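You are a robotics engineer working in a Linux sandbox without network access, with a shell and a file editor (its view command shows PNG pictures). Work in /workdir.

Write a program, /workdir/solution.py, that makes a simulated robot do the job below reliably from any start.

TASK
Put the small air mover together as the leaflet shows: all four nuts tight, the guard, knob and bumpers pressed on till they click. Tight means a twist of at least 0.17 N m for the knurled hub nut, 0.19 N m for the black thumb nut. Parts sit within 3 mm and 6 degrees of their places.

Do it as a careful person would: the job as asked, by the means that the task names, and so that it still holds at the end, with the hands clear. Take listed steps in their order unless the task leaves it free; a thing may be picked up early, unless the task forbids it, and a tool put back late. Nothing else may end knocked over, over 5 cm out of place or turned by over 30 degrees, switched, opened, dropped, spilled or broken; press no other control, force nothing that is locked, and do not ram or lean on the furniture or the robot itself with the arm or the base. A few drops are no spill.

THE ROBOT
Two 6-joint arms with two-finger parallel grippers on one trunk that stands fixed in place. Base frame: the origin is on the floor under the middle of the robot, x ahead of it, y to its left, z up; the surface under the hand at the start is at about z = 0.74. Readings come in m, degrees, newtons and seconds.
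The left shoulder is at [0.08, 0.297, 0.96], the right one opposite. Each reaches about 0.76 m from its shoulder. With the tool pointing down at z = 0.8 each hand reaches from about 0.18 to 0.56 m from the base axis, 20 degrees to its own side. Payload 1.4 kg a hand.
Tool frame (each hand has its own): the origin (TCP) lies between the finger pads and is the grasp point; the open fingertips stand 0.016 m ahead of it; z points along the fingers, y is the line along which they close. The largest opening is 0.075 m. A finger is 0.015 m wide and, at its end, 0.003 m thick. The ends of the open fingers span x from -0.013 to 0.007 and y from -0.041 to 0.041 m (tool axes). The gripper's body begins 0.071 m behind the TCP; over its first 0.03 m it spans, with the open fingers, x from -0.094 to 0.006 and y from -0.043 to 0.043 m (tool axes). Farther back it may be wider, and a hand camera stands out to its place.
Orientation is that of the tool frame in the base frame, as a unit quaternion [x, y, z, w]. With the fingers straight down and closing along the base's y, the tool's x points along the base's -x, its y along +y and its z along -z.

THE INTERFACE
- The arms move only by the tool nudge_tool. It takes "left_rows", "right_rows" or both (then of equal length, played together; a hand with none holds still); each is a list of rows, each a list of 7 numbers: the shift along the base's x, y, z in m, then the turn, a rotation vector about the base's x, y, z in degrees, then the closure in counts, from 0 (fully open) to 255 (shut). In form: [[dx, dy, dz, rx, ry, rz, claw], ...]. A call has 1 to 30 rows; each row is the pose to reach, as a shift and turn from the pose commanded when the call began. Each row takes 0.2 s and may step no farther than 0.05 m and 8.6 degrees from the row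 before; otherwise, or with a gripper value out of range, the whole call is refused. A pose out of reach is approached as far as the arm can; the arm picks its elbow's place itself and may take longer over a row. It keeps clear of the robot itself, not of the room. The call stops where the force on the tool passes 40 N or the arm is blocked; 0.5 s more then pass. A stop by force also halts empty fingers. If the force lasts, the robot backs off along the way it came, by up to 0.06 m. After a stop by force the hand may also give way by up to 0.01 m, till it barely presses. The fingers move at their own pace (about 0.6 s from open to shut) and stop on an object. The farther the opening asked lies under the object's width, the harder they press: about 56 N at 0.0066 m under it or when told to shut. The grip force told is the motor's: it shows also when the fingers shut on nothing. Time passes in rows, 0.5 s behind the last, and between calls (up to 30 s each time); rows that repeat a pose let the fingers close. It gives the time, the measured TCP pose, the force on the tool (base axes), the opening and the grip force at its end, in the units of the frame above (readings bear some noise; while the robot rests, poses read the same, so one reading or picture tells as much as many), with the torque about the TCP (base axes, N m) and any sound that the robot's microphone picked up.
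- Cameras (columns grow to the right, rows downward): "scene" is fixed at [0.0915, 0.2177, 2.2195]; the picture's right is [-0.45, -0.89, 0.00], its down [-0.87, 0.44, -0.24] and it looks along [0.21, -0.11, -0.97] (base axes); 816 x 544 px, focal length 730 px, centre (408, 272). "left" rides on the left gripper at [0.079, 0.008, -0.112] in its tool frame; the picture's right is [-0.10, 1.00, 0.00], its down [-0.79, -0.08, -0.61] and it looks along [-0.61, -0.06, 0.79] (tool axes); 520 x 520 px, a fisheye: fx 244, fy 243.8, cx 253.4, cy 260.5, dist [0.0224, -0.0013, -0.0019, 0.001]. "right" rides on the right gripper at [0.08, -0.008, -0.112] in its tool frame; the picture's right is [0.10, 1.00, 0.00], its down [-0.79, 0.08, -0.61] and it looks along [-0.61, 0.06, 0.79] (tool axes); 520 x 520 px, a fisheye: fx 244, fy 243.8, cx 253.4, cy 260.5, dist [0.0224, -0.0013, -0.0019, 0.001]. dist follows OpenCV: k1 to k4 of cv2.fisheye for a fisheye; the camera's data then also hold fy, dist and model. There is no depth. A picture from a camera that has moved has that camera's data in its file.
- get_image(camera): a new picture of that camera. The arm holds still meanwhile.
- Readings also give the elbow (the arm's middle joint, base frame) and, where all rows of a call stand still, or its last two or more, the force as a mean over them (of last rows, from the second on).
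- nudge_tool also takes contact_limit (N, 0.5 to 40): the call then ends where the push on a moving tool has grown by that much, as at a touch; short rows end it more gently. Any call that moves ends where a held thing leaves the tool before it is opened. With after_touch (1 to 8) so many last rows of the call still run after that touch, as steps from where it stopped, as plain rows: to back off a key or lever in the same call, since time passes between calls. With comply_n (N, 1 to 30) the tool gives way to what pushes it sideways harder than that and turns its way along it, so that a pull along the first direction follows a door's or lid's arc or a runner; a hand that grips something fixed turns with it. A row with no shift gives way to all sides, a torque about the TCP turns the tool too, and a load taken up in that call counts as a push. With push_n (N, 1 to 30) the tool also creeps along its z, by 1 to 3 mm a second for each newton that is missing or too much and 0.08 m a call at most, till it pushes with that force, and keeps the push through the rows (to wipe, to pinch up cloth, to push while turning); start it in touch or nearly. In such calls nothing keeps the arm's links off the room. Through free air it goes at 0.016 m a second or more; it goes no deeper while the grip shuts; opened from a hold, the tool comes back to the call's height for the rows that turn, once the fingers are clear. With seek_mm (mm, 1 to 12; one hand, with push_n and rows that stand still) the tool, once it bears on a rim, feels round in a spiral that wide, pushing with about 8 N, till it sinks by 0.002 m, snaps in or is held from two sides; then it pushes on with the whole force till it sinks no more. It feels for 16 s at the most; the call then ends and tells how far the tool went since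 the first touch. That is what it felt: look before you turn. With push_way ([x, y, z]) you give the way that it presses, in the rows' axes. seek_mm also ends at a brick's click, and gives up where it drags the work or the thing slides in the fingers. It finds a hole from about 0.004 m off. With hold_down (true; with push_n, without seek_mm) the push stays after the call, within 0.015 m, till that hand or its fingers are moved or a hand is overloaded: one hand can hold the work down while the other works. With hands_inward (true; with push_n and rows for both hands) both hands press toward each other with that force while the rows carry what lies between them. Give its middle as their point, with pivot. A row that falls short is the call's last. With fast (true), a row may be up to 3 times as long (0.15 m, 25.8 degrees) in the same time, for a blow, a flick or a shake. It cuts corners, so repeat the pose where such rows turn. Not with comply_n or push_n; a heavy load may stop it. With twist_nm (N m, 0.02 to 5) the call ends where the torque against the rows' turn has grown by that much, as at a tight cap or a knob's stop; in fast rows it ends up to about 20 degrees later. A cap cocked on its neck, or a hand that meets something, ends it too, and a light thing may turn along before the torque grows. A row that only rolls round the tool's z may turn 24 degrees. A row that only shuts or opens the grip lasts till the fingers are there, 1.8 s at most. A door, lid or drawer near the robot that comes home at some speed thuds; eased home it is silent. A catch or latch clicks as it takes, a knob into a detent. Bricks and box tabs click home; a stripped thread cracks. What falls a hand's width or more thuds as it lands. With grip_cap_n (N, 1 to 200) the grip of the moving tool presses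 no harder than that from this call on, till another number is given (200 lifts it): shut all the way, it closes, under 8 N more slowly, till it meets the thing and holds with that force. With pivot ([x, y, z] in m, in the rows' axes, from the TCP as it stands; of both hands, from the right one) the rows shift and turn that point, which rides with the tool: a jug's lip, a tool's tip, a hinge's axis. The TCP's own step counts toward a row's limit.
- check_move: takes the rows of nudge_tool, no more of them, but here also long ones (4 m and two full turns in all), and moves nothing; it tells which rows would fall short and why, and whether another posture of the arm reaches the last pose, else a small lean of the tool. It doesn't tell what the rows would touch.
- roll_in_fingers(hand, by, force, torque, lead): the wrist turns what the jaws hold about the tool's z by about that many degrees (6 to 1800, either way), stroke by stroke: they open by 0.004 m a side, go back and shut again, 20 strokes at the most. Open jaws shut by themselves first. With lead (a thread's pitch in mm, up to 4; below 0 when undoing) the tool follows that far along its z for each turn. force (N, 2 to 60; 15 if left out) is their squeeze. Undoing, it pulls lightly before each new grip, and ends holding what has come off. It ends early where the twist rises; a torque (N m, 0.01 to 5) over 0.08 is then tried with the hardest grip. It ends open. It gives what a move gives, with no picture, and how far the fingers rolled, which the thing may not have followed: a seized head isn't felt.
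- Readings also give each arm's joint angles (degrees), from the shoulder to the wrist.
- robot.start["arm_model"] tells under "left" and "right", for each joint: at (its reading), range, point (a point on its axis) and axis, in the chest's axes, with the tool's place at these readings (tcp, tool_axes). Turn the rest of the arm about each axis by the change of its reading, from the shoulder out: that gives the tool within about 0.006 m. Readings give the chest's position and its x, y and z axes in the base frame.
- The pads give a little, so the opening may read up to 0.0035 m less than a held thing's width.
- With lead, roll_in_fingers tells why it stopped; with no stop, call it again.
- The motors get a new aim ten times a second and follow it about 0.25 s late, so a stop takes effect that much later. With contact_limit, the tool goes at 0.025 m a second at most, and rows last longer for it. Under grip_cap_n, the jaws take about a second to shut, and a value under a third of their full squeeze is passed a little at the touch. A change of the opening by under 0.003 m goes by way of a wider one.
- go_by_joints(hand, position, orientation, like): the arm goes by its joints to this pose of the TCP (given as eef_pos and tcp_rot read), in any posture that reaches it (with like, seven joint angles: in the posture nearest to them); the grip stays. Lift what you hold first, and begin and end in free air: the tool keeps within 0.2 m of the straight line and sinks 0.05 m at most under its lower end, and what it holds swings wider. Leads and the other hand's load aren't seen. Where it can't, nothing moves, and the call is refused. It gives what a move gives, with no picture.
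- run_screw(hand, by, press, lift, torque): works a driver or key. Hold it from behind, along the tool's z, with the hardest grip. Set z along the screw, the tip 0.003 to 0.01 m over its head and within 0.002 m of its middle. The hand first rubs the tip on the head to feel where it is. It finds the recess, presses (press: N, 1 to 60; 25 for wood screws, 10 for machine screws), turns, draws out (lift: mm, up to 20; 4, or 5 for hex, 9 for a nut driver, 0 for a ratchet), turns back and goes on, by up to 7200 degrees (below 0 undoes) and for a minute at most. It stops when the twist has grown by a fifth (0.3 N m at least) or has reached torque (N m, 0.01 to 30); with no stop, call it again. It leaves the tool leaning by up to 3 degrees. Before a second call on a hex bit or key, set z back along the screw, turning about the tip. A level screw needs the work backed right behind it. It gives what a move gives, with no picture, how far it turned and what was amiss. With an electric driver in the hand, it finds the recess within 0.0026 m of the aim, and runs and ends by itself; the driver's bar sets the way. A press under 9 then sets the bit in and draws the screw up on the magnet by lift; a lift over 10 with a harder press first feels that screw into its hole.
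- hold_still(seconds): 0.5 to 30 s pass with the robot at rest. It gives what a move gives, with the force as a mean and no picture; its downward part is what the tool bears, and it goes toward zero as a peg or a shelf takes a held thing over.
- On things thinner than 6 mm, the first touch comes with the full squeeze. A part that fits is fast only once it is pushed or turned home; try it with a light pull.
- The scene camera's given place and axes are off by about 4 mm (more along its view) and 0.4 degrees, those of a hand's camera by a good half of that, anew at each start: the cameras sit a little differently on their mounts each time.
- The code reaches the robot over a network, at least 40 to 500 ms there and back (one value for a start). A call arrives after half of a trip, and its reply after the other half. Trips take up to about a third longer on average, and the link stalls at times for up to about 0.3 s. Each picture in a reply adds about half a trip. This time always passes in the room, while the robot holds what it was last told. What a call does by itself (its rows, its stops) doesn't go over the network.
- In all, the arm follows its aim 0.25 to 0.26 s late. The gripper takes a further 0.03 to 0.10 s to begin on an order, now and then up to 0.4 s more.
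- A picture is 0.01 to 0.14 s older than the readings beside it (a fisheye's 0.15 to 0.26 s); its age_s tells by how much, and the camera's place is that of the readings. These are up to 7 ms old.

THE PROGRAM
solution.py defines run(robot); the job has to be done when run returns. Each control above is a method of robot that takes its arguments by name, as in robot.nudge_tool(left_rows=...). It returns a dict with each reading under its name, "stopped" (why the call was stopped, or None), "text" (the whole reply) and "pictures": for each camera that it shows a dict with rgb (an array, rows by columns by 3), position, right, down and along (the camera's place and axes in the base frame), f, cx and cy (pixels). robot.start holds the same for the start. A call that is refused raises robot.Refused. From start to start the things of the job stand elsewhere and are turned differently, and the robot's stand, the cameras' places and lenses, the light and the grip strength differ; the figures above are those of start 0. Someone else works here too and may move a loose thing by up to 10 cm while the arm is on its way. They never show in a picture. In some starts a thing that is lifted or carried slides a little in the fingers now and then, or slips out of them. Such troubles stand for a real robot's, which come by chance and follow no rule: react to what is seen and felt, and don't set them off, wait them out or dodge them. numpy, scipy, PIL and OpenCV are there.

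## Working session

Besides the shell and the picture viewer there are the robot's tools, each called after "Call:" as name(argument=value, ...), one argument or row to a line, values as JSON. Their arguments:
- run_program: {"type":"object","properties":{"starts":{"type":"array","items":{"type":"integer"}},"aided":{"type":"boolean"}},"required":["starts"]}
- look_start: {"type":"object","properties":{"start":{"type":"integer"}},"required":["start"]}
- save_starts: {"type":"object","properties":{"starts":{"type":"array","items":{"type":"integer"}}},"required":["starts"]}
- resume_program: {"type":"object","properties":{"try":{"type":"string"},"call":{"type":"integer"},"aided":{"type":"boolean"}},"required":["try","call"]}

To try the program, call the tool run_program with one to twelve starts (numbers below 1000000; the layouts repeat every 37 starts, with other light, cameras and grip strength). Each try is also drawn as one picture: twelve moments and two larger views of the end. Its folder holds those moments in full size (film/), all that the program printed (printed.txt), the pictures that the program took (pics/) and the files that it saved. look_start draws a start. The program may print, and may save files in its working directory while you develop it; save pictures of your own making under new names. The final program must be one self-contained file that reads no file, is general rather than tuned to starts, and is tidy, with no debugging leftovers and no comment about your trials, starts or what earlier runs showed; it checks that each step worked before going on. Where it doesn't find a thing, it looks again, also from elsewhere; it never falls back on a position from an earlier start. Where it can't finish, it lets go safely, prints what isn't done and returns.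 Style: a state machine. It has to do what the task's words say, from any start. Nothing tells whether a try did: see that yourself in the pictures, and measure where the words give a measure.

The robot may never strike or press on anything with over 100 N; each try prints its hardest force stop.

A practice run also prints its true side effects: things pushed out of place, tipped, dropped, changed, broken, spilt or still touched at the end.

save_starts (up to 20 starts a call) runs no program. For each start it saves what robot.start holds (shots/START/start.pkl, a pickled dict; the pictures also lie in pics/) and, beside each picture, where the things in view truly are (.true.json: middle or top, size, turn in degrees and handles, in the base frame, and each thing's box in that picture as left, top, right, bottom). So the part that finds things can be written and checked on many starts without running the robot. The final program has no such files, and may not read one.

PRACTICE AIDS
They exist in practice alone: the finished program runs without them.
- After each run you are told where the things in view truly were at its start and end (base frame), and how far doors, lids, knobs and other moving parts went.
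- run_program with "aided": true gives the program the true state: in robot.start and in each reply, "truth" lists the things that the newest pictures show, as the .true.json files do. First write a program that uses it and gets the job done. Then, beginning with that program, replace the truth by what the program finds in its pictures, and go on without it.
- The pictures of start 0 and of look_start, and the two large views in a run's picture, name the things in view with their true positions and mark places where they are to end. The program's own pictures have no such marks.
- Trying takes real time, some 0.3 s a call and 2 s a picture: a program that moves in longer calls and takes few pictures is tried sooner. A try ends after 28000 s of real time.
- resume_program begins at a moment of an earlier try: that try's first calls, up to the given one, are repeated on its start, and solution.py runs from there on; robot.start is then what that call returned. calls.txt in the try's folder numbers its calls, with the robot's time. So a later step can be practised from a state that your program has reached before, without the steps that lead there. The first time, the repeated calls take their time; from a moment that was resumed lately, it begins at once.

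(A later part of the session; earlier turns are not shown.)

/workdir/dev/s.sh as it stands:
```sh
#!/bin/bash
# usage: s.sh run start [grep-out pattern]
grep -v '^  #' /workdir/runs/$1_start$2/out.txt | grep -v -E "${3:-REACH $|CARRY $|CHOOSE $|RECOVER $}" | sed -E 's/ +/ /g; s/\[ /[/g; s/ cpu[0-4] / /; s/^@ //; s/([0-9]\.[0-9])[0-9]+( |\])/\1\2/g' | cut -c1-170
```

```bash
cd /workdir; cat src/h_states.py
```

```text
# ---------------------------------------------------------------- a part in the hand

def hold_spread(part, slide, swing, tight):
    """The covariance of a held part, in the tool's frame: it is free along the pads, and tight across them."""
    M = lever(part.local[:3, 3] - PAD)
    P = spread([slide / 2, tight, slide / 2], [2 * tight, swing, 2 * tight])
    P[:3, :3] += np.outer(part.local[:3, 2], part.local[:3, 2]) * (slide * MM) ** 2
    if len(GRIPS[part.kind].lines) == len(LINES):
        P[3:, 3:] += np.outer(part.local[:3, 2], part.local[:3, 2]) * (swing * DEG) ** 2
    if part.kind == 'upper':
        P += spread([0, 0.2, 0], [swing, 0, swing / 1.5])
    return M @ P @ M.T


def attach(world, arm, part, hold):
    """Notes that the shut jaws have centred and squared the part."""
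    local = inverse(arm.pose) @ part.pose
    spot = carried(hold, PAD[None])
    axis = local[:3, 2] * [1, 0, 1]
    R = turn(np.cross(local[:3, 2], axis / norm(axis))) @ local[:3, :3]
    if part.kind == 'grille':
        R = turn(np.cross(R @ hold[:3, 1], [0, 1, 0])) @ R
    part.local = frame(R, carried(local, spot)[0] * [1, 0, 1] - R @ spot[0])
    world.belief.reset(part, arm, arm.pose @ part.local, hold_spread(part, 1.5, 1.0, 0.3))
    arm.held, part.seen = part, True


def tool_for(arm, pose):
    """The tool's pose that gives the held part this pose, or the nearest one that is as good."""
    part = arm.held
    off = yaw_of(part.pose) - yaw_of(pose)
    if part.kind in PERIOD:
        off -= wrapped(off, PERIOD[part.kind])
    return pose @ upright(0, 0, 0, off) @ inverse(part.local)


def levelled(pose, height):
    return upright(*pose[:2, 3], height, yaw_of(pose))


# ---------------------------------------------------------------- the job

State = enum.Enum('State', 'SURVEY CHOOSE SEARCH ARRANGE REACH GRASP DRAG CARRY ALIGN FEEL INSERT RELEASE SCREW '
                           'RECOVER FINISH')


class Assembly:
    """The state machine: each state does one step, checks it, and names the next state."""

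    MOST_DRAGS, MOST_TROUBLES, MOST_LEGS = 4, 8, 30
    # The camera judges distance least well, so one attempt after another aims nearer or farther (mm).
    ATTEMPTS = (0, -2, 0, 2, -4, 0, -1, 4)

    def __init__(self, robot):
        self.robot, self.world = robot, World(robot)
        self.shell = self.world.first('lower')
        self.seats = [Seat(kind, self.world.first(base), upright(x * MM, y * MM, rest * MM), (entry - rest) * MM, fastening)
                      for kind, base, spots, rest, entry, fastening in LEAFLET for x, y in spots]
        self.seat, self.leg, self.arm, self.wanted = self.seats[0], None, self.world.arms[0], None
        self.shell_goal, self.settled, self.drags, self.blocked_at = None, None, 0, None
        self.troubles, self.legs = collections.Counter(), collections.Counter()

    def run(self, state=State.SURVEY):
        while state is not None:
            state = self.step(state)

    def step(self, state):
        try:
            return getattr(self, state.name.lower())()
        except (Trouble, self.robot.Refused) as trouble:
            print(f'{self.seat.kind}, {state.name.lower()}: {trouble}')
            self.troubles[self.seat] += 1
            return State.RECOVER if self.troubles[self.seat] <= self.MOST_TROUBLES else State.FINISH

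    def loose(self, kind):
        """The parts of this kind that are in sight and not yet on their seats."""
        seated = [seat.part for seat in self.seats]
        return [b for b in self.world.things if b.kind == kind and b.root.seen and b not in seated]

    def survey(self):
        world = self.world
        for arm, post in itertools.product(world.arms, LOOKOUTS):
            world.look_from(arm, post)
        for arm, post in itertools.product(world.arms, MORE_LOOKOUTS[:len(MORE_LOOKOUTS) // 2]):
            if world.unseen():
                world.look_from(arm, post)
        world.widen_bounds()
        return State.CHOOSE

    def choose(self):
        """Decides what has to be done next for the first open step of the leaflet."""
        if all(seat.done for seat in self.seats):
            return State.FINISH
        seat = self.seat = next(seat for seat in self.seats if not seat.done)
        self.legs[seat] += 1
        if self.legs[seat] > self.MOST_LEGS:
            return State.FINISH
        if not self.shell.seen or not (seat.part or self.loose(seat.kind)):
            self.wanted = seat.kind if self.shell.seen else 'lower'
            return State.SEARCH
        if seat.part:
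            return State.SCREW
        if self.settled is None or norm(self.settled - self.shell.place) > 0.04:
            return State.ARRANGE
        for part in sorted(self.loose(seat.kind), key=lambda b: norm(b.place - seat.pose[:3, 3])):
            self.leg = plan_leg(self.world, part, seat)
            if np.isfinite(self.leg.cost):
                return State.REACH
        raise Trouble('no hand can take the part to its seat')

    def search(self):
        """Looks for what is wanted from more and more places, beginning near where it was last."""
        world = self.world
        missing = [b.root for b in world.things if b.kind == self.wanted and not b.root.seen]
        last = max((b.place for b in missing), key=lambda place: place[0])
        for arm in sorted(world.arms, key=lambda arm: norm(arm.root - last)):
            for post in sorted(LOOKOUTS + MORE_LOOKOUTS, key=lambda post: norm(arm.post(*post)[:3, 3] - last)):
                world.look_from(arm, post)
                if any(b.seen for b in missing):
                    world.widen_bounds()
                    return State.CARRY if self.arm.held else State.CHOOSE
        self.troubles[self.seat] += self.MOST_TROUBLES // 2
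        raise Trouble(f'the {self.wanted} is not to be found')

    def arrange(self):
        """Brings the lower shell within easy reach of both hands, first putting aside what is in its way."""
        world = self.world
        if self.shell_goal is None:
            self.shell_goal = plan_shell(world, [seat for seat in self.seats if not seat.done])
        way = way_between(self.shell.pose, self.shell_goal)
        blockers = in_the_way(world, self.shell, way)
        legs = (plan_stop(world, b, hold_costs(world, b, b.pose, LIFT), taken=way)
                for b in blockers + shut_off(world, self.shell, self.shell_goal))
        if not blockers and self.drags < self.MOST_DRAGS and norm(difference(way[-1], way[0])) > 0.01:
            legs = itertools.chain(legs, [plan_drag(world, self.shell_goal)])
        self.leg = next((leg for leg in legs if np.isfinite(leg.cost)), None)
        if self.leg:
            return State.REACH
        self.shell_goal, self.settled = None, self.shell.place
        return State.CHOOSE

    def reach(self):
        """Brings the open hand over the part and sees that the part is still as planned."""
        leg, arm = self.leg, self.leg.arm
        self.arm, planned = arm, leg.part.pose
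        arm.open_to(leg.grip.opening)
        self.world.travel(arm, shifted(planned @ leg.hold, (leg.overlap + 0.02) * UP))
        self.world.look(arm)
        off = difference(leg.part.pose, planned)
        return State.GRASP if leg.part.root.seen and norm(off[:3]) < 0.008 and norm(off[3:]) < 10 * DEG else State.CHOOSE

    def grasp(self):
        leg, arm, part = self.leg, self.arm, self.leg.part
        if arm.steer(shifted(part.pose @ leg.hold, (leg.overlap + 0.008) * UP), part.pose @ leg.hold, speed=0.01):
            raise Trouble('the fingers met something')
        self.world.look(arm)
        off = norm(difference(part.pose @ leg.hold, arm.pose)[:3])
        if not part.root.seen or off > 0.007:
            raise Trouble('the part is not between the fingers')
        if off > 0.002:
            arm.steer(part.pose @ leg.hold)
        arm.grip((leg.grip.width - 13) * MM, grip_cap_n=200)
        if not max(leg.grip.width - 5, 2) < arm.gap / MM < leg.grip.width + 3:
            self.world.belief.loosen(part, flat(3, 2))
            raise Trouble('the jaws did not shut on the part')
        if part is self.shell:
            return State.DRAG
        lift = LIFT + self.seat.gates[0] * (part.parent is not None and part.kind != 'grille')
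        attach(self.world, arm, part, leg.hold)
        arm.shift(lift * UP, 0.01)
        return State.CARRY

    def drag(self):
        arm, shell, goal = self.arm, self.shell, self.leg.seat.pose
        self.drags, self.shell_goal = self.drags + 1, None
        hold = inverse(shell.pose) @ arm.pose
        if not arm.move(*(way_between(shell.pose, goal)[1:] @ hold), speed=0.01, rest=2):
            arm.move(nudged(goal @ hold, difference(goal @ hold, arm.pose)), speed=0.006, rest=2)
        self.world.belief.reset(shell, None, levelled(arm.pose @ inverse(hold), TABLE), flat(6, 5))
        self.let_go(self.leg.grip.opening, 0.045)
        self.world.look(arm, Belief.WIDE)
        return State.CHOOSE

    def check_hold(self):
        if not self.arm.gripping:
            raise Trouble('the part has slipped from the fingers')

    def carry(self):
        """Takes the held part to over its seat, or to a free place if this hold does not serve there."""
        world, arm, part, seat = self.world, self.arm, self.arm.held, self.leg.seat
        self.check_hold()
        if seat.base and not self.shell.seen:
            self.wanted = 'lower'
            return State.SEARCH
        turns = upright(0, 0, 0, np.arange(0, 6.28, PERIOD.get(part.kind, 5 * DEG)))
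        tools = seat.pose @ turns @ inverse(part.local)
        costs = tool_costs(world, arm, part, tools, seat.depth + LIFT)
        for tool in seat.failed_from:
            costs += 4 * np.exp(-norm(difference(tools, tool)[:, 3:]) / (50 * DEG))
        if not np.isfinite(costs.min()):
            self.leg.seat = self.spare_seat()
            return State.CARRY
        world.travel(arm, shifted(tools[costs.argmin()], (seat.depth + max(LIFT, 0.35 * part.shape.radius)) * UP))
        self.check_hold()
        self.blocked_at = None
        return State.ALIGN

    def spare_seat(self):
        """A free place on the table for the held part."""
        arm, part = self.arm, self.arm.held
        poses = free_poses(self.world, part)
        if part.kind not in PERIOD:
            poses = (poses[:, None] @ upright(0, 0, 0, np.arange(0, 6.28, 45 * DEG))).reshape(-1, 4, 4)
        costs = tool_costs(self.world, arm, part, poses @ inverse(part.local), LIFT) + 3 * norm(poses[:, :3, 3] - part.place)
        if part.kind == 'grille' or not np.isfinite(costs).any():
            raise Trouble('this hold serves neither at the seat nor on the table')
        return Seat(part.kind, None, poses[costs.argmin()])

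    def watch(self, slide, swing, first=False):
        """Looks at the held part, allowing that it has moved in the fingers by about so much (mm, degrees)."""
        world, part = self.world, self.arm.held
        self.check_hold()
        world.belief.loosen(part, hold_spread(part, slide, swing, 0.1))
        world.look(self.arm, Belief.WIDE if first else Belief.NARROW, World.SURE if first else World.HIDDEN)
        if part.match < World.SURE:
            world.belief.loosen(part, hold_spread(part, 3, 8, 0.2))
            world.look(self.arm, Belief.WIDE, World.HIDDEN)
        if part.match < 0.3 and self.leg.seat.base:
            raise Trouble('the part does not show between the fingers as it should')

    def aim_offset(self):
        seat, away = self.leg.seat, (self.arm.held.place - self.arm.camera.place) * [1, 1, 0]
        return self.ATTEMPTS[seat.attempts % len(self.ATTEMPTS)] * MM * away / norm(away)

    def over_seat(self, height):
        """The tool's pose with the held part so high over its seat."""
        return shifted(tool_for(self.arm, self.leg.seat.pose), self.aim_offset() + height * UP)

    def misalignment(self):
        """How far the held part is out of line with its seat, as a share of what is good enough."""
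        part, seat = self.arm.held, self.leg.seat
        lean, yaw = seat.skew(part)
        return max(norm((seat.miss(part) - self.aim_offset())[:2]) / 0.0015,
                   lean / min(3 * DEG, 0.003 / part.shape.radius), abs(yaw) / min(2 * DEG, 0.0012 / part.shape.radius))

    def align(self):
        """Lowers the part to just over its seat, looking and correcting until it lines up."""
        arm, part, seat = self.arm, self.arm.held, self.leg.seat
        planned = seat.pose
        self.watch(1.5, 3, True)
        for gate in [gate for gate in seat.gates if gate == seat.depth or gate < seat.miss(part)[2]]:
            for _ in range(5):
                off = difference(seat.pose, planned)
                if seat.base and (not self.shell.seen or norm(off[:3]) > 0.015 or norm(off[3:]) > 10 * DEG):
                    return State.CARRY
                arm.steer(self.over_seat(max((seat.miss(part)[2] + gate + HOVER) / 2, gate + HOVER)), self.over_seat(gate + HOVER))
                if seat.base is None:
                    return State.INSERT
                self.watch(0.3, 0.7)
                if self.misalignment() < 1:
                    break
            if self.misalignment() > 2.5:
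                raise Trouble('the part does not come in line with its seat')
        return State.FEEL if seat.fastening == 'screw' and self.blocked_at is None else State.INSERT

    def descend(self, aside=0.0):
        """Lowers the part into the mouth of its seat, or so far to one side of it."""
        poses = [self.over_seat(self.leg.seat.depth + height) for height in (HOVER / 2, -0.007)]
        self.arm.steer(*shifted(np.array(poses), aside * self.arm.pose[:3, 1]), speed=0.005)

    def feel(self):
        """Sets a nut on its stud off centre, to learn how far down the hand gets when the nut does not go on."""
        self.descend(0.0055)
        self.blocked_at = self.arm.read[2, 3]
        self.lift_off(self.leg.seat.depth + HOVER)
        return State.ALIGN

    def insert(self):
        """Sets the part in, or presses it on; if it does not go home, it is lifted and lined up anew."""
        arm, seat = self.arm, self.leg.seat
        if seat.base is None:
            arm.steer(self.over_seat(-0.002))
            return State.RELEASE
        clicks = arm.clicks
        self.descend()
        if self.press_home(clicks) if seat.fastening == 'press' else self.has_entered() and self.set_home():
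            return State.RELEASE
        seat.attempts += 1
        if seat.attempts % 4 == 0:
            seat.failed_from += (arm.pose,)
            raise Trouble('the part does not go home on its seat')
        self.lift_off(seat.depth + HOVER)
        return State.ALIGN

    def press_home(self, clicks):
        """Presses step by step until there has been one click more."""
        for _ in range(6):
            if self.arm.clicks == clicks and self.arm.told('wrist_force')[2] < 20:
                self.arm.shift(-0.003 * UP, 0.004, 1)
        return self.arm.clicks > clicks

    def has_entered(self):
        arm, seat = self.arm, self.leg.seat
        if seat.fastening != 'screw':
            return seat.miss(arm.held)[2] < seat.depth - 0.0035
        self.blocked_at = max(self.blocked_at, arm.read[2, 3])
        return arm.read[2, 3] < self.blocked_at - 0.002

    def set_home(self):
        """Lowers a part that has passed the mouth of its seat the rest of the way, and sees that it got there."""
        arm, part, seat = self.arm, self.arm.held, self.leg.seat
        for beyond in (0.003, 0.004):
            arm.shift(-max(seat.miss(part)[2] + beyond, 0) * UP, 0.006, 1)
            self.watch(0.5, 1)
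            if not 0.003 < seat.miss(part)[2] < 0.006:
                break
        return seat.miss(part)[2] < 0.003 and norm(seat.miss(part)[:2]) < 0.005

    def lift_off(self, height):
        arm = self.arm
        arm.ease()
        arm.shift(max(height - self.leg.seat.miss(arm.held)[2], HOVER) * UP, 0.008, 1)

    def let_go(self, gap, lift):
        """Takes the push off the hand, opens it and lifts it."""
        arm = self.arm
        arm.ease()
        arm.grip(gap, grip_cap_n=200)
        arm.held = None
        arm.shift(lift * UP, 0.012, 1)

    def release(self):
        """Lets go of the part and sees that it stays where it was put."""
        world, arm, part, seat = self.world, self.arm, self.arm.held, self.leg.seat
        self.check_hold()
        pose = levelled(part.pose, seat.pose[2, 3])
        world.belief.reset(part, seat.base, pose, spread([1, 1, 2], [1, 1, 2]) if seat.base else flat(2, 2))
        world.belief.loosen(self.shell, flat(1, 0.5))
        self.let_go(self.leg.grip.opening, self.leg.overlap + 0.02)
        world.look(arm)
        if seat.base is None:
            return State.CHOOSE
        if self.shell.seen and part.match < 0.3:
            world.lose(part)
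            raise Trouble('the part has not stayed on its seat')
        if norm(seat.miss(part)) > 0.0045 or max(np.abs(seat.skew(part))) > 6 * DEG:
            if seat.fastening != 'press':
                world.belief.loosen(part, spread(3, 3))
                raise Trouble('the part sits askew')
            print(f'The {part.kind} has clicked on, but seems to sit askew.')
        world.belief.reset(part, seat.base, levelled(part.pose, seat.pose[2, 3]), spread(0.4, 0.3))
        seat.part, seat.done = part, seat.fastening != 'screw'
        return State.CHOOSE

    def screw(self):
        """Runs a nut down with light, quick strokes and tightens it with the full grip."""
        world, seat, nut = self.world, self.seat, self.seat.part
        grip, (length, pitch) = GRIPS[nut.kind], THREADS[nut.kind]
        arm, tilt, first, last = plan_strokes(world, nut, shifted(seat.pose, -length * UP))
        self.arm = arm

        def sunk():
            return min(length, pitch * seat.turned / 360)

        def tools(lines):
            return shifted(seat.pose, -sunk() * UP) @ hold_pose(grip, tilt, 90, lines)

        def line():
            x, y, _ = arm.pose[:3, 1] @ seat.pose[:3, :3]
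            return (first + last) / 2 + wrapped(np.arctan2(-y, -x) / DEG - (first + last) / 2, 360)

        def swing(end, step, sink=0.0, **options):
            start, count = line(), int(abs(end - line()) / step) + 1
            share = np.arange(1, count + 1) / count
            poses = shifted(tools(start + (end - start) * share), -sink * np.outer(share, UP))
            return arm.play(arm.reading_for(poses), 1, fast=bool(step > 6), **options), start - line()

        def stroke(end, step, squeeze, twist):
            """Turns the nut; returns whether it held against this twist."""
            arm.grip(0, grip_cap_n=squeeze)
            if abs(arm.gap / MM - grip.width + 1) > 3.5:
                raise Trouble('the jaws did not shut on the nut')
            stopped, angle = swing(end, step, 0.0015, twist_nm=twist)
            seat.turned += angle
            arm.grip(grip.opening)
            nut.local = levelled(nut.local, seat.local[2, 3] - sunk())
            return 'torque' in (stopped or '')

        def centre():
            world.belief.loosen(self.shell, flat(1.5, 1))
            world.look(arm)
            off = norm(difference(tools(first), arm.pose)[:2])
            if not self.shell.seen or off > 0.012:
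                raise Trouble('the shell has moved')
            if norm(difference(tools(first), arm.pose)[:3]) > 0.0015:
                arm.steer(tools(first))

        arm.open_to(grip.opening)
        world.travel(arm, shifted(tools(first), 0.028 * UP))
        centre()
        quick, snug = 20 - 12 * np.sin(tilt), False
        for count in itertools.count():
            if count % 3 == 0:
                centre()
            if not snug:
                snug = stroke(last, quick, 15, 0.15)
            elif stroke(max(last, first - 70), 3, 200, 0.27) and seat.turned > 0.6 * 360 * length / pitch:
                break
            else:
                snug = False
            swing(first, quick)
            if seat.turned > 2 * 360 * length / pitch or count > 100:
                seat.turned = 0.0
                raise Trouble('the nut does not come tight')
        arm.shift(0.03 * UP, 0.012, 1)
        nut.local = levelled(nut.local, seat.local[2, 3] - length)
        world.belief.loosen(nut, spread([0, 0, 2], 0))
        world.belief.loosen(self.shell, flat(1.5, 1))
        world.look(arm)
        seat.done = True
        return State.CHOOSE

    def recover(self):
        """Backs the hand out of the trouble; a part that is still held is tried again, or put down and gripped anew."""
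        arm = self.arm
        if arm.held and not arm.gripping:
            self.world.lose(arm.held)
            arm.held = None
        if arm.held:
            self.lift_off(self.leg.seat.gates[0] + 0.015)
            if self.troubles[self.seat] % 2 == 0 and arm.held.kind != 'grille':
                self.leg.seat = self.spare_seat()
            return State.CARRY
        self.let_go(arm.gap + 0.013, 0.04)
        self.world.look(arm, Belief.WIDE)
        return State.CHOOSE

    def finish(self):
        """Puts down what is still held, takes the hands away and tells what is left undone."""
        arm = self.arm
        with contextlib.suppress(Trouble, self.robot.Refused):
            if arm.held:
                self.leg.seat = self.spare_seat()
                self.carry()
                self.align()
                self.insert()
                self.release()
        for arm in self.world.arms:
            with contextlib.suppress(Trouble, self.robot.Refused):
                self.world.park(arm)
        left = [seat.kind + ' (not tight)' * bool(seat.part) for seat in self.seats if not seat.done]
        print('Not done: ' + ', '.join(left) if left else 'The air mover is assembled.')


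def run(robot):
    Assembly(robot).run()
```

```bash
cd /workdir; cat src/g_plan.py src/f_world.py
```

```text
# ---------------------------------------------------------------- seats and holds

# The leaflet's steps: the part, what it goes on, where, the heights (mm) at which it rests and at which it
# first meets its seat, and how it is fastened.
LEAFLET = [
    ('mount', 'lower', PINS, 7, 31.2, None),
    ('motor', 'lower', [O], 21, 31.2, None),
    ('impeller', 'motor', [O], 28, 62.7, None),
    ('hub nut', 'motor', [O], 58, 62.7, 'screw'),
    ('knob', 'lower', [KNOB_SHAFT], 34, 44, 'press'),
    ('capacitor', 'lower', [SOCKET], 16, 32, None),
    ('grille', 'lower', [SLOT], 7, 43, None),
    ('upper', 'lower', [O], 44, 60, None),
    ('nut', 'lower', POSTS, 98, 103.6, 'screw'),
    ('bumper', 'upper', PEGS, 47, 55.3, 'press'),
    ('guard', 'upper', [O], 55, 61, 'press'),
]
# How far each nut runs down its thread, and the thread's pitch.
THREADS = {'hub nut': (7 * MM, 1.05 * MM), 'nut': (6 * MM, 1.0 * MM)}
LIFT, HOVER = 0.025, 0.006


@dataclass(eq=False)
class Seat:
    """A place for a part on another part or, without a base, on the table."""
    kind: str
    base: Body
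    local: np.ndarray
    depth: float = 0.0
    fastening: str = None
    part: Body = None
    attempts: int = 0
    turned: float = 0.0
    done: bool = False
    failed_from: tuple = ()

    @property
    def gates(self):
        """The heights over its rest at which the part has to be in line; the upper shell passes the grille first."""
        return (42 * MM, self.depth) if self.kind == 'upper' and self.base else (self.depth,)

    @property
    def pose(self):
        return self.local if self.base is None else self.base.pose @ self.local

    def miss(self, part):
        """How far the part is from this seat, where the two meet: the upper shell at its ears, all else at its foot."""
        mouth = np.array([[0, 0, 44 * MM * (self.kind == 'upper')]])
        return (carried(part.pose, mouth) - carried(self.pose, mouth))[0]

    def skew(self, part):
        """How far the part leans, and how far it is turned, against this seat."""
        yaw = wrapped(yaw_of(part.pose) - yaw_of(self.pose), PERIOD[self.kind]) if self.kind in PERIOD else 0.0
        return norm(part.pose[:3, 2] - self.pose[:3, 2]), yaw


@dataclass
class Grip:
    """How a part is held (mm, degrees): how low the fingertips go, how wide it is there, how much wider the jaws
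    open, how far from its axis they sit, the lines they may close along, and the tool's best tilt."""
    tip: float
    width: float
    slack: float = 14
    radius: float = 0
    lines: range = range(0, 360, 10)
    tilt: float = 0

    @property
    def opening(self):
        return (self.width + self.slack) * MM

    def outline(self):
        """Points on the open hand and, with a margin behind them, on the shut fingers."""
        shut = gripper_points(self.width * MM) - [3 * MM, 0, 0]
        return np.r_[gripper_points(self.opening), shut[(shut[:, 2] < 14 * MM) & (shut[:, 2] > -20 * MM) & (shut[:, 0] < 0)]]


GRIPS = {
    'mount': Grip(3, 20), 'nut': Grip(4, 25), 'hub nut': Grip(3, 24), 'bumper': Grip(6, 20), 'knob': Grip(4, 28),
    'capacitor': Grip(27, 26), 'motor': Grip(36, 7.5), 'impeller': Grip(8, 25.5), 'guard': Grip(14, 24),
    'grille': Grip(56, 4.5, 16, lines=range(0, 360, 180)),
    'upper': Grip(33, 43, 18, 68.5, range(100, 350, 10), 20),
    'lower': Grip(20, 4, 18, 88, range(100, 350, 10), 20),
}
PAD = np.array([0, 0, 9 * MM])
TILTS = np.array([0, 10, 20, 30, 38, 45, 52, 59]) * DEG
LINES = np.arange(0, 360, 10)


def hold_pose(grip, tilt, side, line):
    """The tool's pose in the part's frame, with the jaws closing along this line (degrees)."""
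    tilt, side, line = np.broadcast_arrays(tilt, side, line)
    R = pointing((line + side) * DEG, tilt)
    spot = np.stack([*polar(grip.radius, line), grip.tip + 7 * (np.cos(tilt) + np.sin(tilt))], -1) * MM
    return frame(R, spot - R @ PAD)


def crowding(room):
    return np.where(room > 1.5 * MM, 12 * np.exp(-np.abs(room) / (3 * MM)), np.inf)


@functools.lru_cache(None)
def holds(kind):
    """All holds on a part, by tilt, side and line, and how awkward each is in itself."""
    grip = GRIPS[kind]
    tilt, side, line = np.meshgrid(TILTS, [90, -90] if grip.radius else [90], LINES, indexing='ij')
    poses = hold_pose(grip, tilt, side, line)
    room = SHAPES[kind].distance(carried(poses, gripper_points(grip.opening)).reshape(-1, 3))
    cost = (tilt / DEG - grip.tilt) ** 2 / (20 if grip.tilt else 30) ** 2 + crowding(room.reshape(*tilt.shape, -1).min(-1) + MM)
    return poses, np.where(np.isin(line, grip.lines), cost - cost.min(), np.inf)


def strain(arm, tools, rise):
    """How awkward these tool poses, and those so much above them, are for the arm's joints."""
    q = arm.joints(tools)
    room = np.minimum(joint_room(q), joint_room(arm.joints(shifted(tools, rise * UP))))
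    cost = (q[..., 5] / (110 * DEG)) ** 2 + (42 * DEG / q[..., 2]) ** 4 + 2 * np.exp(-np.abs(room) / (5 * DEG))
    return np.where(room > 0, cost, np.inf)


def tool_costs(world, arm, part, tools, rise):
    """How awkward these tool poses are, for the joints and for the room that the hand has."""
    cost = strain(arm, tools, rise)
    usable = np.isfinite(cost)
    if usable.any():
        cost[usable] += crowding(world.clearance(tools[usable], GRIPS[part.kind].outline, [part]))
    return cost


def hold_costs(world, part, poses, rise, roughly=False):
    """The costs of all holds, by arm, tilt, side and line, for the part standing in these poses."""
    tools, own = holds(part.kind)
    usable = np.isfinite(own)
    tools = poses[..., None, :, :] @ tools[usable]
    table = np.full(poses.shape[:-2] + (2,) + own.shape, np.inf)
    table[..., usable] = own[usable] / 2 + np.stack(
        [strain(arm, tools, rise) if roughly else tool_costs(world, arm, part, tools, rise) for arm in world.arms], -2)
    return table


def alike(table, kind):
    """For each hold, the cost of the best one that the part's symmetry makes equal to it."""
    steps = round(PERIOD.get(kind, 10 * DEG) / (10 * DEG))
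    return np.tile(table.reshape(*table.shape[:-1], -1, steps).min(-2), len(LINES) // steps)


def least(table):
    return table.min((-1, -2, -3, -4))


# ---------------------------------------------------------------- planning

RELAY_COST = 3.0


@dataclass
class Leg:
    """One hand takes one part, by this hold, to this seat."""
    arm: Arm
    part: Body
    hold: np.ndarray
    seat: Seat
    cost: float

    @property
    def grip(self):
        return GRIPS[self.part.kind]

    @property
    def overlap(self):
        """How far the fingertips go down beside the part."""
        return min(self.part.shape.high[2] - self.grip.tip * MM, 0.03)


def best_leg(world, part, table, seat):
    index = np.unravel_index(table.argmin(), table.shape)
    return Leg(world.arms[index[0]], part, holds(part.kind)[0][index[1:]], seat, table[index])


def free_poses(world, part, taken=()):
    """Poses in which the part could stand on the table, clear of all else and of these poses of the lower shell."""
    x, y = (np.arange(a, b, 0.035) for a, b in zip(*world.bounds))
    yaws = np.arange(0, PERIOD.get(part.kind, 30 * DEG) - DEG, 30 * DEG)
    poses = np.array([upright(a, b, TABLE, yaw) for a, b, yaw in itertools.product(x, y, yaws)])
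    poses = poses[np.min([norm(poses[:, :2, 3] - arm.root[:2]) for arm in world.arms], 0) < 0.6]
    points = carried(poses, part.shape.footprint())
    inside = (points[..., :2] > world.bounds[0] - 5 * MM) & (points[..., :2] < world.bounds[1] + 5 * MM)
    poses, points = poses[inside.all((1, 2))], points[inside.all((1, 2))]
    others = [b for b in world.things if b is not part] + [Body('lower', CASING, None, T) for T in taken]
    room = np.min([b.distance(points).min(1) for b in others], 0)
    return poses[room > (0.012 if part.shape.radius > 0.05 else 0.028)]


def plan_stop(world, part, take, put=None, taken=()):
    """The best leg to a free place on the table from which the part can be taken on; its cost is that of both legs."""
    def totals(there):
        onward = least(there if put is None else there + put)
        return take + alike(there, part.kind) + onward[..., None, None, None, None] + RELAY_COST

    poses = free_poses(world, part, taken)
    poses = poses[::1 + len(poses) // 200]
    if not len(poses) or not np.isfinite(least(take)):
        return Leg(None, part, None, None, np.inf)
    way = 2 * norm(poses[:, :3, 3] - part.place)
    order = np.argsort(least(totals(hold_costs(world, part, poses, LIFT, True))) + way)
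    legs = [best_leg(world, part, totals(hold_costs(world, part, poses[k], LIFT)) + way[k], Seat(part.kind, None, poses[k]))
            for k in order[:8]]
    return min(legs, key=lambda leg: leg.cost)


def plan_leg(world, part, seat):
    """The next leg of the part's way to its seat: straight there, or to a stop where it is gripped anew."""
    take = hold_costs(world, part, part.pose, LIFT)
    grazing = (TILTS[:, None, None] / (26 * DEG)) ** 4
    put = alike(hold_costs(world, part, seat.pose, seat.depth + LIFT), part.kind) + grazing
    leg = best_leg(world, part, take + put, seat)
    if leg.cost > (least(take) + least(put) + RELAY_COST + 0.5) and part.kind != 'grille':
        leg = min(leg, plan_stop(world, part, take, put), key=lambda leg: leg.cost)
    return leg


def way_between(start, end):
    step = difference(end, start)
    return np.array([nudged(start, share * step) for share in np.linspace(0, 1, 7)])


def in_the_way(world, shell, poses):
    """The things that the shell would meet in these poses, or would stand too close to in the last."""
    points = carried(poses, shell.shape.footprint())
    wanted = np.r_[np.full(len(poses) - 1, 0.008), 0.02]
    rooms = {b: b.distance(points).min(1) for b in world.things if b.parent is None and b is not shell}
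    return [b for b, room in rooms.items() if (room < np.minimum(wanted, room[0] - MM)).any()]


def shut_off(world, shell, pose):
    """The small parts that no hand could get at once the shell stood, closed, in this pose."""
    before = shell.local, shell.shape
    shell.local, shell.shape = pose, CASING
    small = [b for b in world.things if b.parent is None and b.seen and b.shape.radius < 0.032 and b.kind in GRIPS]
    found = [b for b in small if 0 < b.place[0] - shell.place[0] and norm(b.place - shell.place) < 0.32
             and least(hold_costs(world, b, b.pose, LIFT)) > 8]
    shell.local, shell.shape = before
    return found


def plan_shell(world, seats):
    """The pose of the lower shell in which these seats are easiest to reach, counting the work of getting it there."""
    shell, grille = world.first('lower'), world.first('grille')
    x, y, _ = shell.place
    moves = itertools.product(np.arange(0, -0.22, -0.02), np.arange(-0.1, 0.11, 0.025), np.arange(-120, 121, 15) * DEG)
    poses = np.array([upright(x + dx, y + dy, TABLE, yaw_of(shell.pose) + yaw) for dx, dy, yaw in moves])
    front = carried(poses, shell.shape.footprint())[..., 0].min(1)
    poses = np.r_[[shell.pose], poses[front > world.bounds[0, 0] - 0.01]]
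    steps = difference(poses, shell.pose)
    cost = (norm(steps) > 1e-6) * (2.5 + 4 * norm(steps[:, :3]) + norm(steps[:, 3:]) / (60 * DEG))
    for seat in seats:
        spot = (poses @ seat.local)[:, :2, 3]
        side = np.sign(sum(b.place[1] for b in world.things if b.kind == seat.kind and b.root.seen))
        far = np.array([(np.maximum(norm(spot - arm.root[:2]) - 0.42, 0) / 0.13) ** 3 for arm in world.arms])
        cost += (far + [[RELAY_COST / 2 * (arm.side != side)] for arm in world.arms]).min(0)
        cost += 2 * far.min(0) * (seat.fastening == 'screw')
        cost += (np.maximum((0.39 if seat.kind == 'grille' else 0.3) - spot[:, 0], 0) / 0.03) ** 2
        if seat.kind == 'grille' and grille.root.seen:
            put = alike(hold_costs(world, grille, poses @ seat.local, seat.depth + LIFT, True), 'grille')
            cost += np.minimum(least(hold_costs(world, grille, grille.pose, LIFT) + put), 30)
    best = np.inf, shell.pose
    for k in np.argsort(cost):
        if cost[k] > best[0]:
            break
        blockers = in_the_way(world, shell, way_between(shell.pose, poses[k]))
        total = cost[k] + sum(np.inf if b.kind == 'stand' else 0.7 + 25 * b.shape.radius for b in blockers)
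        if total < best[0]:
            stuck = [least(hold_costs(world, b, b.pose, LIFT)) > 12 for b in shut_off(world, shell, poses[k])]
            best = min(best, (total + len(stuck) + 10 * sum(stuck), poses[k]), key=lambda t: t[0])
    return best[1]


def plan_drag(world, goal):
    """A hold on the lower shell's wall by which one hand can draw it to the goal, or a good part of the way."""
    shell = world.first('lower')
    way = way_between(shell.pose, goal)
    pull = (goal[:3, 3] - shell.place) @ shell.pose[:3, :3]
    trailing = norm(pull) - np.stack(polar(1, LINES), -1) @ pull[:2]
    tables = hold_costs(world, shell, way, LIFT)
    legs = [best_leg(world, shell, tables[:n + 1].max(0) + tables[0] + 10 * trailing + 1.5 * (6 - n), Seat('lower', None, way[n]))
            for n in (6, 4, 2)]
    return min(legs, key=lambda leg: leg.cost)


def plan_strokes(world, nut, pose):
    """The arm, the tilt, and the first and last line (degrees) of the longest good stroke on a nut in this pose."""
    table = hold_costs(world, nut, pose, 0.012)[:, :, 0]
    own = holds(nut.kind)[1][:, 0] / 2
    worst, options = table - own, []
    for steps in range(1, 21):
        worst = np.maximum(worst, np.roll(table - own, steps, -1))
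        cost = 40 / steps + worst + 2 * own
        arm, tilt, line = np.unravel_index(cost.argmin(), cost.shape)
        options.append((cost.min(), world.arms[arm], TILTS[tilt], LINES[line], LINES[line] - 10 * steps))
    cost, *stroke = min(options, key=lambda option: option[0])
    if not np.isfinite(cost):
        raise Trouble(f'no hand has room to turn the {nut.kind}')
    return stroke


# ---------------------------------------------------------------- the table and what stands on it

STAND_FRONT, STAND_TOP = 0.165, 0.905
# Places for a hand: the arm's swing outward (degrees), its reach, its height, and the tool's tilt and turn (degrees).
PARKING = (40, 0.27, 0.96, 10, 0)
LOOKOUTS = [(-50, 0.36, 0.92, 10, 0), (-40, 0.52, 0.92, 25, 0), (-15, 0.58, 0.92, 25, 0), (15, 0.52, 0.92, 20, 0),
            (-5, 0.34, 0.92, 10, 0), (35, 0.36, 0.92, 10, 0)]
MORE_LOOKOUTS = [(swing, reach, 0.9, tilt, 30 * side) for side in (1, -1)
                 for reach, tilt, swings in ((0.28, 0, (-60, -20, 20)), (0.43, 10, (25, -5, -30, -50)), (0.56, 30, (-30, -5, 15)))
                 for swing in swings]


def flat(shift, yaw):
    """The covariance of something that stands on a level seat."""
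    return spread([shift, shift, 0.15], [0.1, 0.1, yaw])


class World:
    """The arms and the things: looking at them, finding them, and moving among them.

    A thing that is not where it should be counts as unseen, but stays an obstacle until it is found again.
    """

    # The share of its edges that a thing must show to count as there: in plain view, and under a held part.
    SURE, HIDDEN = 0.42, 0.25

    def __init__(self, robot):
        self.belief = Belief()
        self.arms = [Arm(robot, self.belief, name) for name in ('left', 'right')]
        self.things = [self.belief.add(Body(kind, SHAPES[kind], None, upright(-FAR, 0, TABLE)), flat(1, 1))
                       for kind in [*BLOBS, 'grille'] for _ in range(3 if kind in ('mount', 'nut', 'bumper') else 1)]
        stand = self.first('stand')
        self.belief.reset(self.first('grille'), stand, shifted(stand.pose, 5 * MM * UP), spread(0.7, 1))
        self.bounds = np.array([[0.45, 0.0], [0.45, 0.0]])

    def first(self, kind):
        return next(thing for thing in self.things if thing.kind == kind)

    def group(self, thing):
        """The thing with all that sits on it."""
        return [thing] + [b for b in self.things if b.root is thing and b is not thing]

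    def scene(self, arm):
        return [arm.fingers] + [b for b in self.things if b.root.seen]

    def unseen(self):
        return [b for b in self.things if b.parent is None and not b.seen]

    def widen_bounds(self):
        """The table is known to reach at least as far as things have been seen standing on it."""
        points = [carried(b.pose, b.shape.footprint())[:, :2] for b in self.things if b.parent is None and b.seen]
        points = np.vstack([self.bounds] + points)
        self.bounds = np.array([points.min(0), points.max(0)])

    def calibrate(self, arm, picture):
        """Finds how the camera sits on the hand from the outline of the fingers."""
        saved = self.belief.saved()
        self.belief.fit(picture, arm.camera, [arm.fingers], [arm.fingers], Belief.WIDE)
        if arm.fingers.match > 0.68:
            arm.fingers.seen = True
        else:
            self.belief.restore(saved)

    def look(self, arm, schedule=Belief.NARROW, enough=SURE):
        """Takes a picture, fits the things in it, and looks in it for those that are missing."""
        picture = arm.picture()
        bodies = self.scene(arm)
        arm.grey = picture.balance(bodies, arm.grey)
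        for body in [arm.fingers] + self.things:
            body.match, body.shown = 0.0, 0
        if not arm.fingers.seen:
            self.calibrate(arm, picture)
            if not arm.fingers.seen:
                return picture
        subjects = [b for b in bodies if norm(b.place - arm.camera.place) < 0.35 + 3 * b.shape.radius
                    and b.root.parent in (None, arm)]
        saved = self.belief.saved()
        start = self.best_start(arm, picture, subjects, bodies)
        self.belief.fit(picture, arm.camera, subjects, bodies, schedule, start=start)
        scores = {b: joint_match(self.group(b)) for b in subjects[1:] if b.root is b}
        weak = [b for b, (match, shown) in scores.items() if shown and match < (0.3 if b.parent else enough)]
        if weak:
            self.belief.restore(saved)
            self.belief.fit(picture, arm.camera, [b for b in subjects if b.root not in weak], bodies, schedule, start=start)
        for thing in weak:
            if thing.parent is None and scores[thing][1] >= 12 + 400 * thing.shape.radius:
                thing.seen = self.regain(arm, picture, thing)
        for kind in BLOBS:
            self.find(arm, picture, [b for b in self.unseen() if b.kind == kind])
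        knob = self.first('knob')
        if knob.match > 0.5 and norm(knob.place - arm.camera.place) < 0.3:
            off = pointer_turn(picture, knob, self.scene(arm))
            if off is not None and (knob is not arm.held or abs(off) > 4 * DEG):
                knob.local = knob.local @ upright(0, 0, 0, off)
        return picture

    def look_from(self, arm, post):
        goal = arm.post(*post)
        if joint_room(arm.joints(goal)) > 0:
            self.travel(arm, goal)
            self.look(arm, Belief.WIDE)

    def lose(self, thing):
        self.belief.reset(thing, None, upright(*thing.place[:2], TABLE), flat(30, 30))
        thing.seen = False

    def best_start(self, arm, picture, subjects, bodies):
        """While the camera's bearing is poorly known, tries the fit from several sides of the estimate."""
        H = self.belief.motion(arm.camera, arm.camera.place)[3:]
        variances, axes = np.linalg.eigh(H @ self.belief.P @ H.T)
        ways = self.belief.P @ H.T @ axes / np.sqrt(variances)
        if variances[-1] < (1.5 * DEG) ** 2 or len(subjects) < 2:
            return None
        saved, tried = self.belief.saved(), []
        for start in [0 * ways[:, 0], *(1.3 * ways[:, 1:].T), *(-1.3 * ways[:, 1:].T)]:
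            self.belief.fit(picture, arm.camera, subjects, bodies, Belief.WIDE[:3], start=start)
            tried.append((joint_match(subjects[1:])[0], start))
            self.belief.restore(saved)
        return max(tried, key=lambda t: t[0])[1]

    def regain(self, arm, picture, thing):
        """Tries whether the thing has only been pushed a little."""
        saved = self.belief.saved()
        self.belief.loosen(thing, flat(8, 4))
        self.belief.fit(picture, arm.camera, self.group(thing), self.scene(arm), Belief.WIDE)
        if joint_match(self.group(thing))[0] > 0.5:
            return True
        self.belief.restore(saved)
        return False

    def find(self, arm, picture, missing):
        """Tries the missing things, all of one kind, at the likeliest blobs and keeps those that fit."""
        if not missing:
            return
        covered = self.first('upper').root is missing[0] is self.first('lower')
        chart = Chart(picture, self.scene(arm), missing[0].kind, 40 * covered)
        for cell in chart.blobs(len(missing) + 2):
            thing = min(missing, key=lambda b: norm(b.place - chart.points[tuple(cell)]))
            saved, best = self.belief.saved(), (0, None)
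            for pose in chart.guesses(self.group(thing), cell):
                best = max(best, (self.trial(arm, picture, thing, pose), self.belief.saved()), key=lambda t: t[0])
                self.belief.restore(saved)
            if best[0] > 0:
                self.belief.restore(best[1])
                missing.remove(thing)
            if not missing:
                return

    def trial(self, arm, picture, thing, pose):
        """Fits the thing from this pose on; returns its match, or nought if it does not look right there."""
        self.belief.reset(thing, None, pose, flat(30, 12))
        thing.seen, picture.pose = True, arm.camera.pose
        group, bodies = self.group(thing), self.scene(arm)
        coloured = saturation(tints(np.array(PAINT[BLOBS[thing.kind][0]][1]))) > 0.1
        limits = np.array([0.6, 0.85] if coloured else [0.12, 0.4])
        if (colour_errors(picture, group, bodies) > limits + [0.25, 0.45]).any():
            return 0
        well_placed = thing.shape.radius < 0.02 or thing.kind == 'motor'
        self.belief.fit(picture, arm.camera, group, bodies, Belief.WIDE[int(well_placed):], 0.5)
        match, shown = joint_match(group)
        if match < 0.7 or shown < 1050 * sum(b.shape.radius for b in group):
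            return 0
        return match * (colour_errors(picture, group, bodies) < limits).all()

    def clearance(self, poses, points, ignore=()):
        """For each tool pose, how far these points of the hand stay from all things (0.03 m at most)."""
        placed = carried(poses, points)
        x, _, z = np.moveaxis(placed, -1, 0)
        stand = np.maximum(x - STAND_FRONT, z - STAND_TOP)
        leaflet = max(self.bounds[1, 0], 0.6) + 0.025 + 0.7 * (z - TABLE) - x
        rooms = [b.distance(placed) for b in self.things if b not in ignore and not isinstance(b.parent, Arm)]
        return np.minimum.reduce(rooms + [z - TABLE + 8 * MM, stand, leaflet]).min(-1)

    def route(self, arm, goal):
        """Joint readings along a free way to the goal: straight up, over on an arc, and straight down."""
        points, best = arm.outline(), None
        heights = (0, 0.025, 0.05, 0.09, 0.13)
        ends = []
        for pose in (arm.pose, goal):
            q = arm.joints(shifted(pose, np.outer(heights, UP)))
            ends.append(q[:1 + int(np.cumprod(joint_room(q[1:]) > -2 * DEG).sum())])
        s = np.linspace(0, 1, 25)[:, None]
        arc = np.sin(np.pi / 2 * np.minimum(1, 3 * np.minimum(s, 1 - s))) * [0, -DEG, 0, 0, 0, 0]
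        at_ends = self.clearance(np.array([arm.pose, goal]), points)
        options = itertools.product(range(len(ends[0])), range(len(ends[1])), (0, 6, 13, 22, 35))
        for i, j, lift in sorted(options, key=lambda o: heights[o[0]] + heights[o[1]] + o[2] / 100):
            q = ends[0][i] * (1 - s) + ends[1][j] * s + lift * arc
            poses = arm.true_at(q)
            wanted = np.minimum.reduce([np.full(len(q), 0.02),
                                        at_ends[0] - MM + 0.5 * norm(poses[:, :3, 3] - arm.pose[:3, 3]),
                                        at_ends[1] - MM + 0.5 * norm(poses[:, :3, 3] - goal[:3, 3])])
            lack = (wanted - self.clearance(poses, points)).max()
            if best is None or lack < best[0]:
                best = lack, np.r_[ends[0][1:i + 1], q[1:], ends[1][:j][::-1]]
            if lack <= 0:
                break
        if best[0] > 0.012:
            raise Trouble('there is no free way for the hand')
        return best[1]

    def travel(self, arm, goal):
        """Takes the hand to the goal through free air, once the other one is out of the way."""
        for other in self.arms:
            if other is not arm:
                self.park(other)
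        self.fly(arm, goal)

    def park(self, arm):
        goal = arm.post(*PARKING)
        if norm(arm.pose[:3, 3] - goal[:3, 3]) > 0.04:
            self.fly(arm, goal)

    def fly(self, arm, goal):
        stopped = arm.play(arm.paced(tool_at(arm.root, self.route(arm, goal)), 0.038), 2)
        arm.rebase(0.5)
        if stopped:
            raise Trouble(f'the {arm.name} arm was stopped on its way')
```

```bash
cd /workdir/dev; ./s.sh 018 14 | grep -n "grille" | cut -c1-260 | head -40; grep -n "^grille" ../runs/018_start14/printed.txt | head -20
```

```text
59:316-316 t638+0 grille CHOOSE grille r20 cost 2.5 from [0.5 -0.4] to seat dyaw -166
60:318-323 t644+8 grille GRASP gap 4.2
61:324-333 t656+12 cpu6 grille ALIGN miss [1.2 0.0 42.2] skew [0.1 0.0] m0.74/82
62:333-336 t668+6 grille INSERT miss [-2.9 -1.4 40.0] skew [0.8 0.0] m0.74/82
63:336-339 t674+4 grille ALIGN miss [-1.8 -0.3 41.6] skew [0.0 -0.0] m0.75/81
64:339-345 t678+13 grille INSERT miss [4.3 0.0 36.0] skew [15.7 -0.6] m0.60/59
65:345-352 t690+11 cpu5 grille ALIGN miss [0.1 0.9 41.2] skew [0.2 0.2 ] m0.62/68
66:352-357 t702+10 grille INSERT miss [22.6 6.0 37.4] skew [3.9 -0.4] m0.47/49
67:357-360 t712+4 grille ALIGN miss [2.1 -0.0 43.1] skew [0.8 -0.5 ] m0.60/60
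68:grille, insert: the part does not go home on its seat
69:360-363 t716+6 grille INSERT BAD miss [22.4 8.7 20.1] skew [4.7 0.0] m0.57/44
70:366-373 t728+10 cpu5 grille ALIGN miss [-3.7 -0.2 43.2] skew [1.1 0.3] m0.61/63
71:373-378 t738+11 grille INSERT miss [23.7 9.1 36.7] skew [7.2 -0.7 ] m0.55/41
72:378-383 t749+6 grille ALIGN miss [0.3 -0.3 42.2] skew [0.2 0.1] m0.56/49
73:383-388 t755+10 grille INSERT miss [26.3 9.9 38.6] skew [8.6 -0.5] m0.65/33
74:388-391 t766+4 grille ALIGN miss [-1.2 -1.2 41.6] skew [0.6 -0.0] m0.83/30
75:391-394 t769+6 grille INSERT miss [3.9 3.7 42.4] skew [1.2 0.3] m0.83/30
76:394-399 t775+6 grille ALIGN miss [2.3 1.6 40. ] skew [0.6 0.1] m0.84/29
77:grille, insert: the part does not go home on its seat
78:399-400 t781+3 grille INSERT BAD miss [7.2 2.8 34.6] skew [1.1 -0.0] m0.84/29
79:grille, carry: this hold serves neither at the seat nor on the table
80:402-402 t788+0 grille CARRY BAD 
81:grille, carry: this hold serves neither at the seat nor on the table
82:404-404 t790+0 grille CARRY BAD 
83:grille, carry: this hold serves neither at the seat nor on the table
84:406-406 t794+0 grille CARRY BAD 
85:grille, carry: this hold serves neither at the seat nor on the table
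86:408-408 t797+0 grille CARRY BAD 
87:grille, carry: this hold serves neither at the seat nor on the table
88:410-410 t800+0 grille CARRY BAD 
89:grille, carry: this hold serves neither at the seat nor on the table
90:412-412 t802+0 grille CARRY BAD 
91:grille, carry: this hold serves neither at the seat nor on the table
92:414-414 t806+0 grille CARRY BAD 
93:SKIP grille
94:Not done: grille, upper, nut, nut, nut, bumper, bumper, bumper, guard
```

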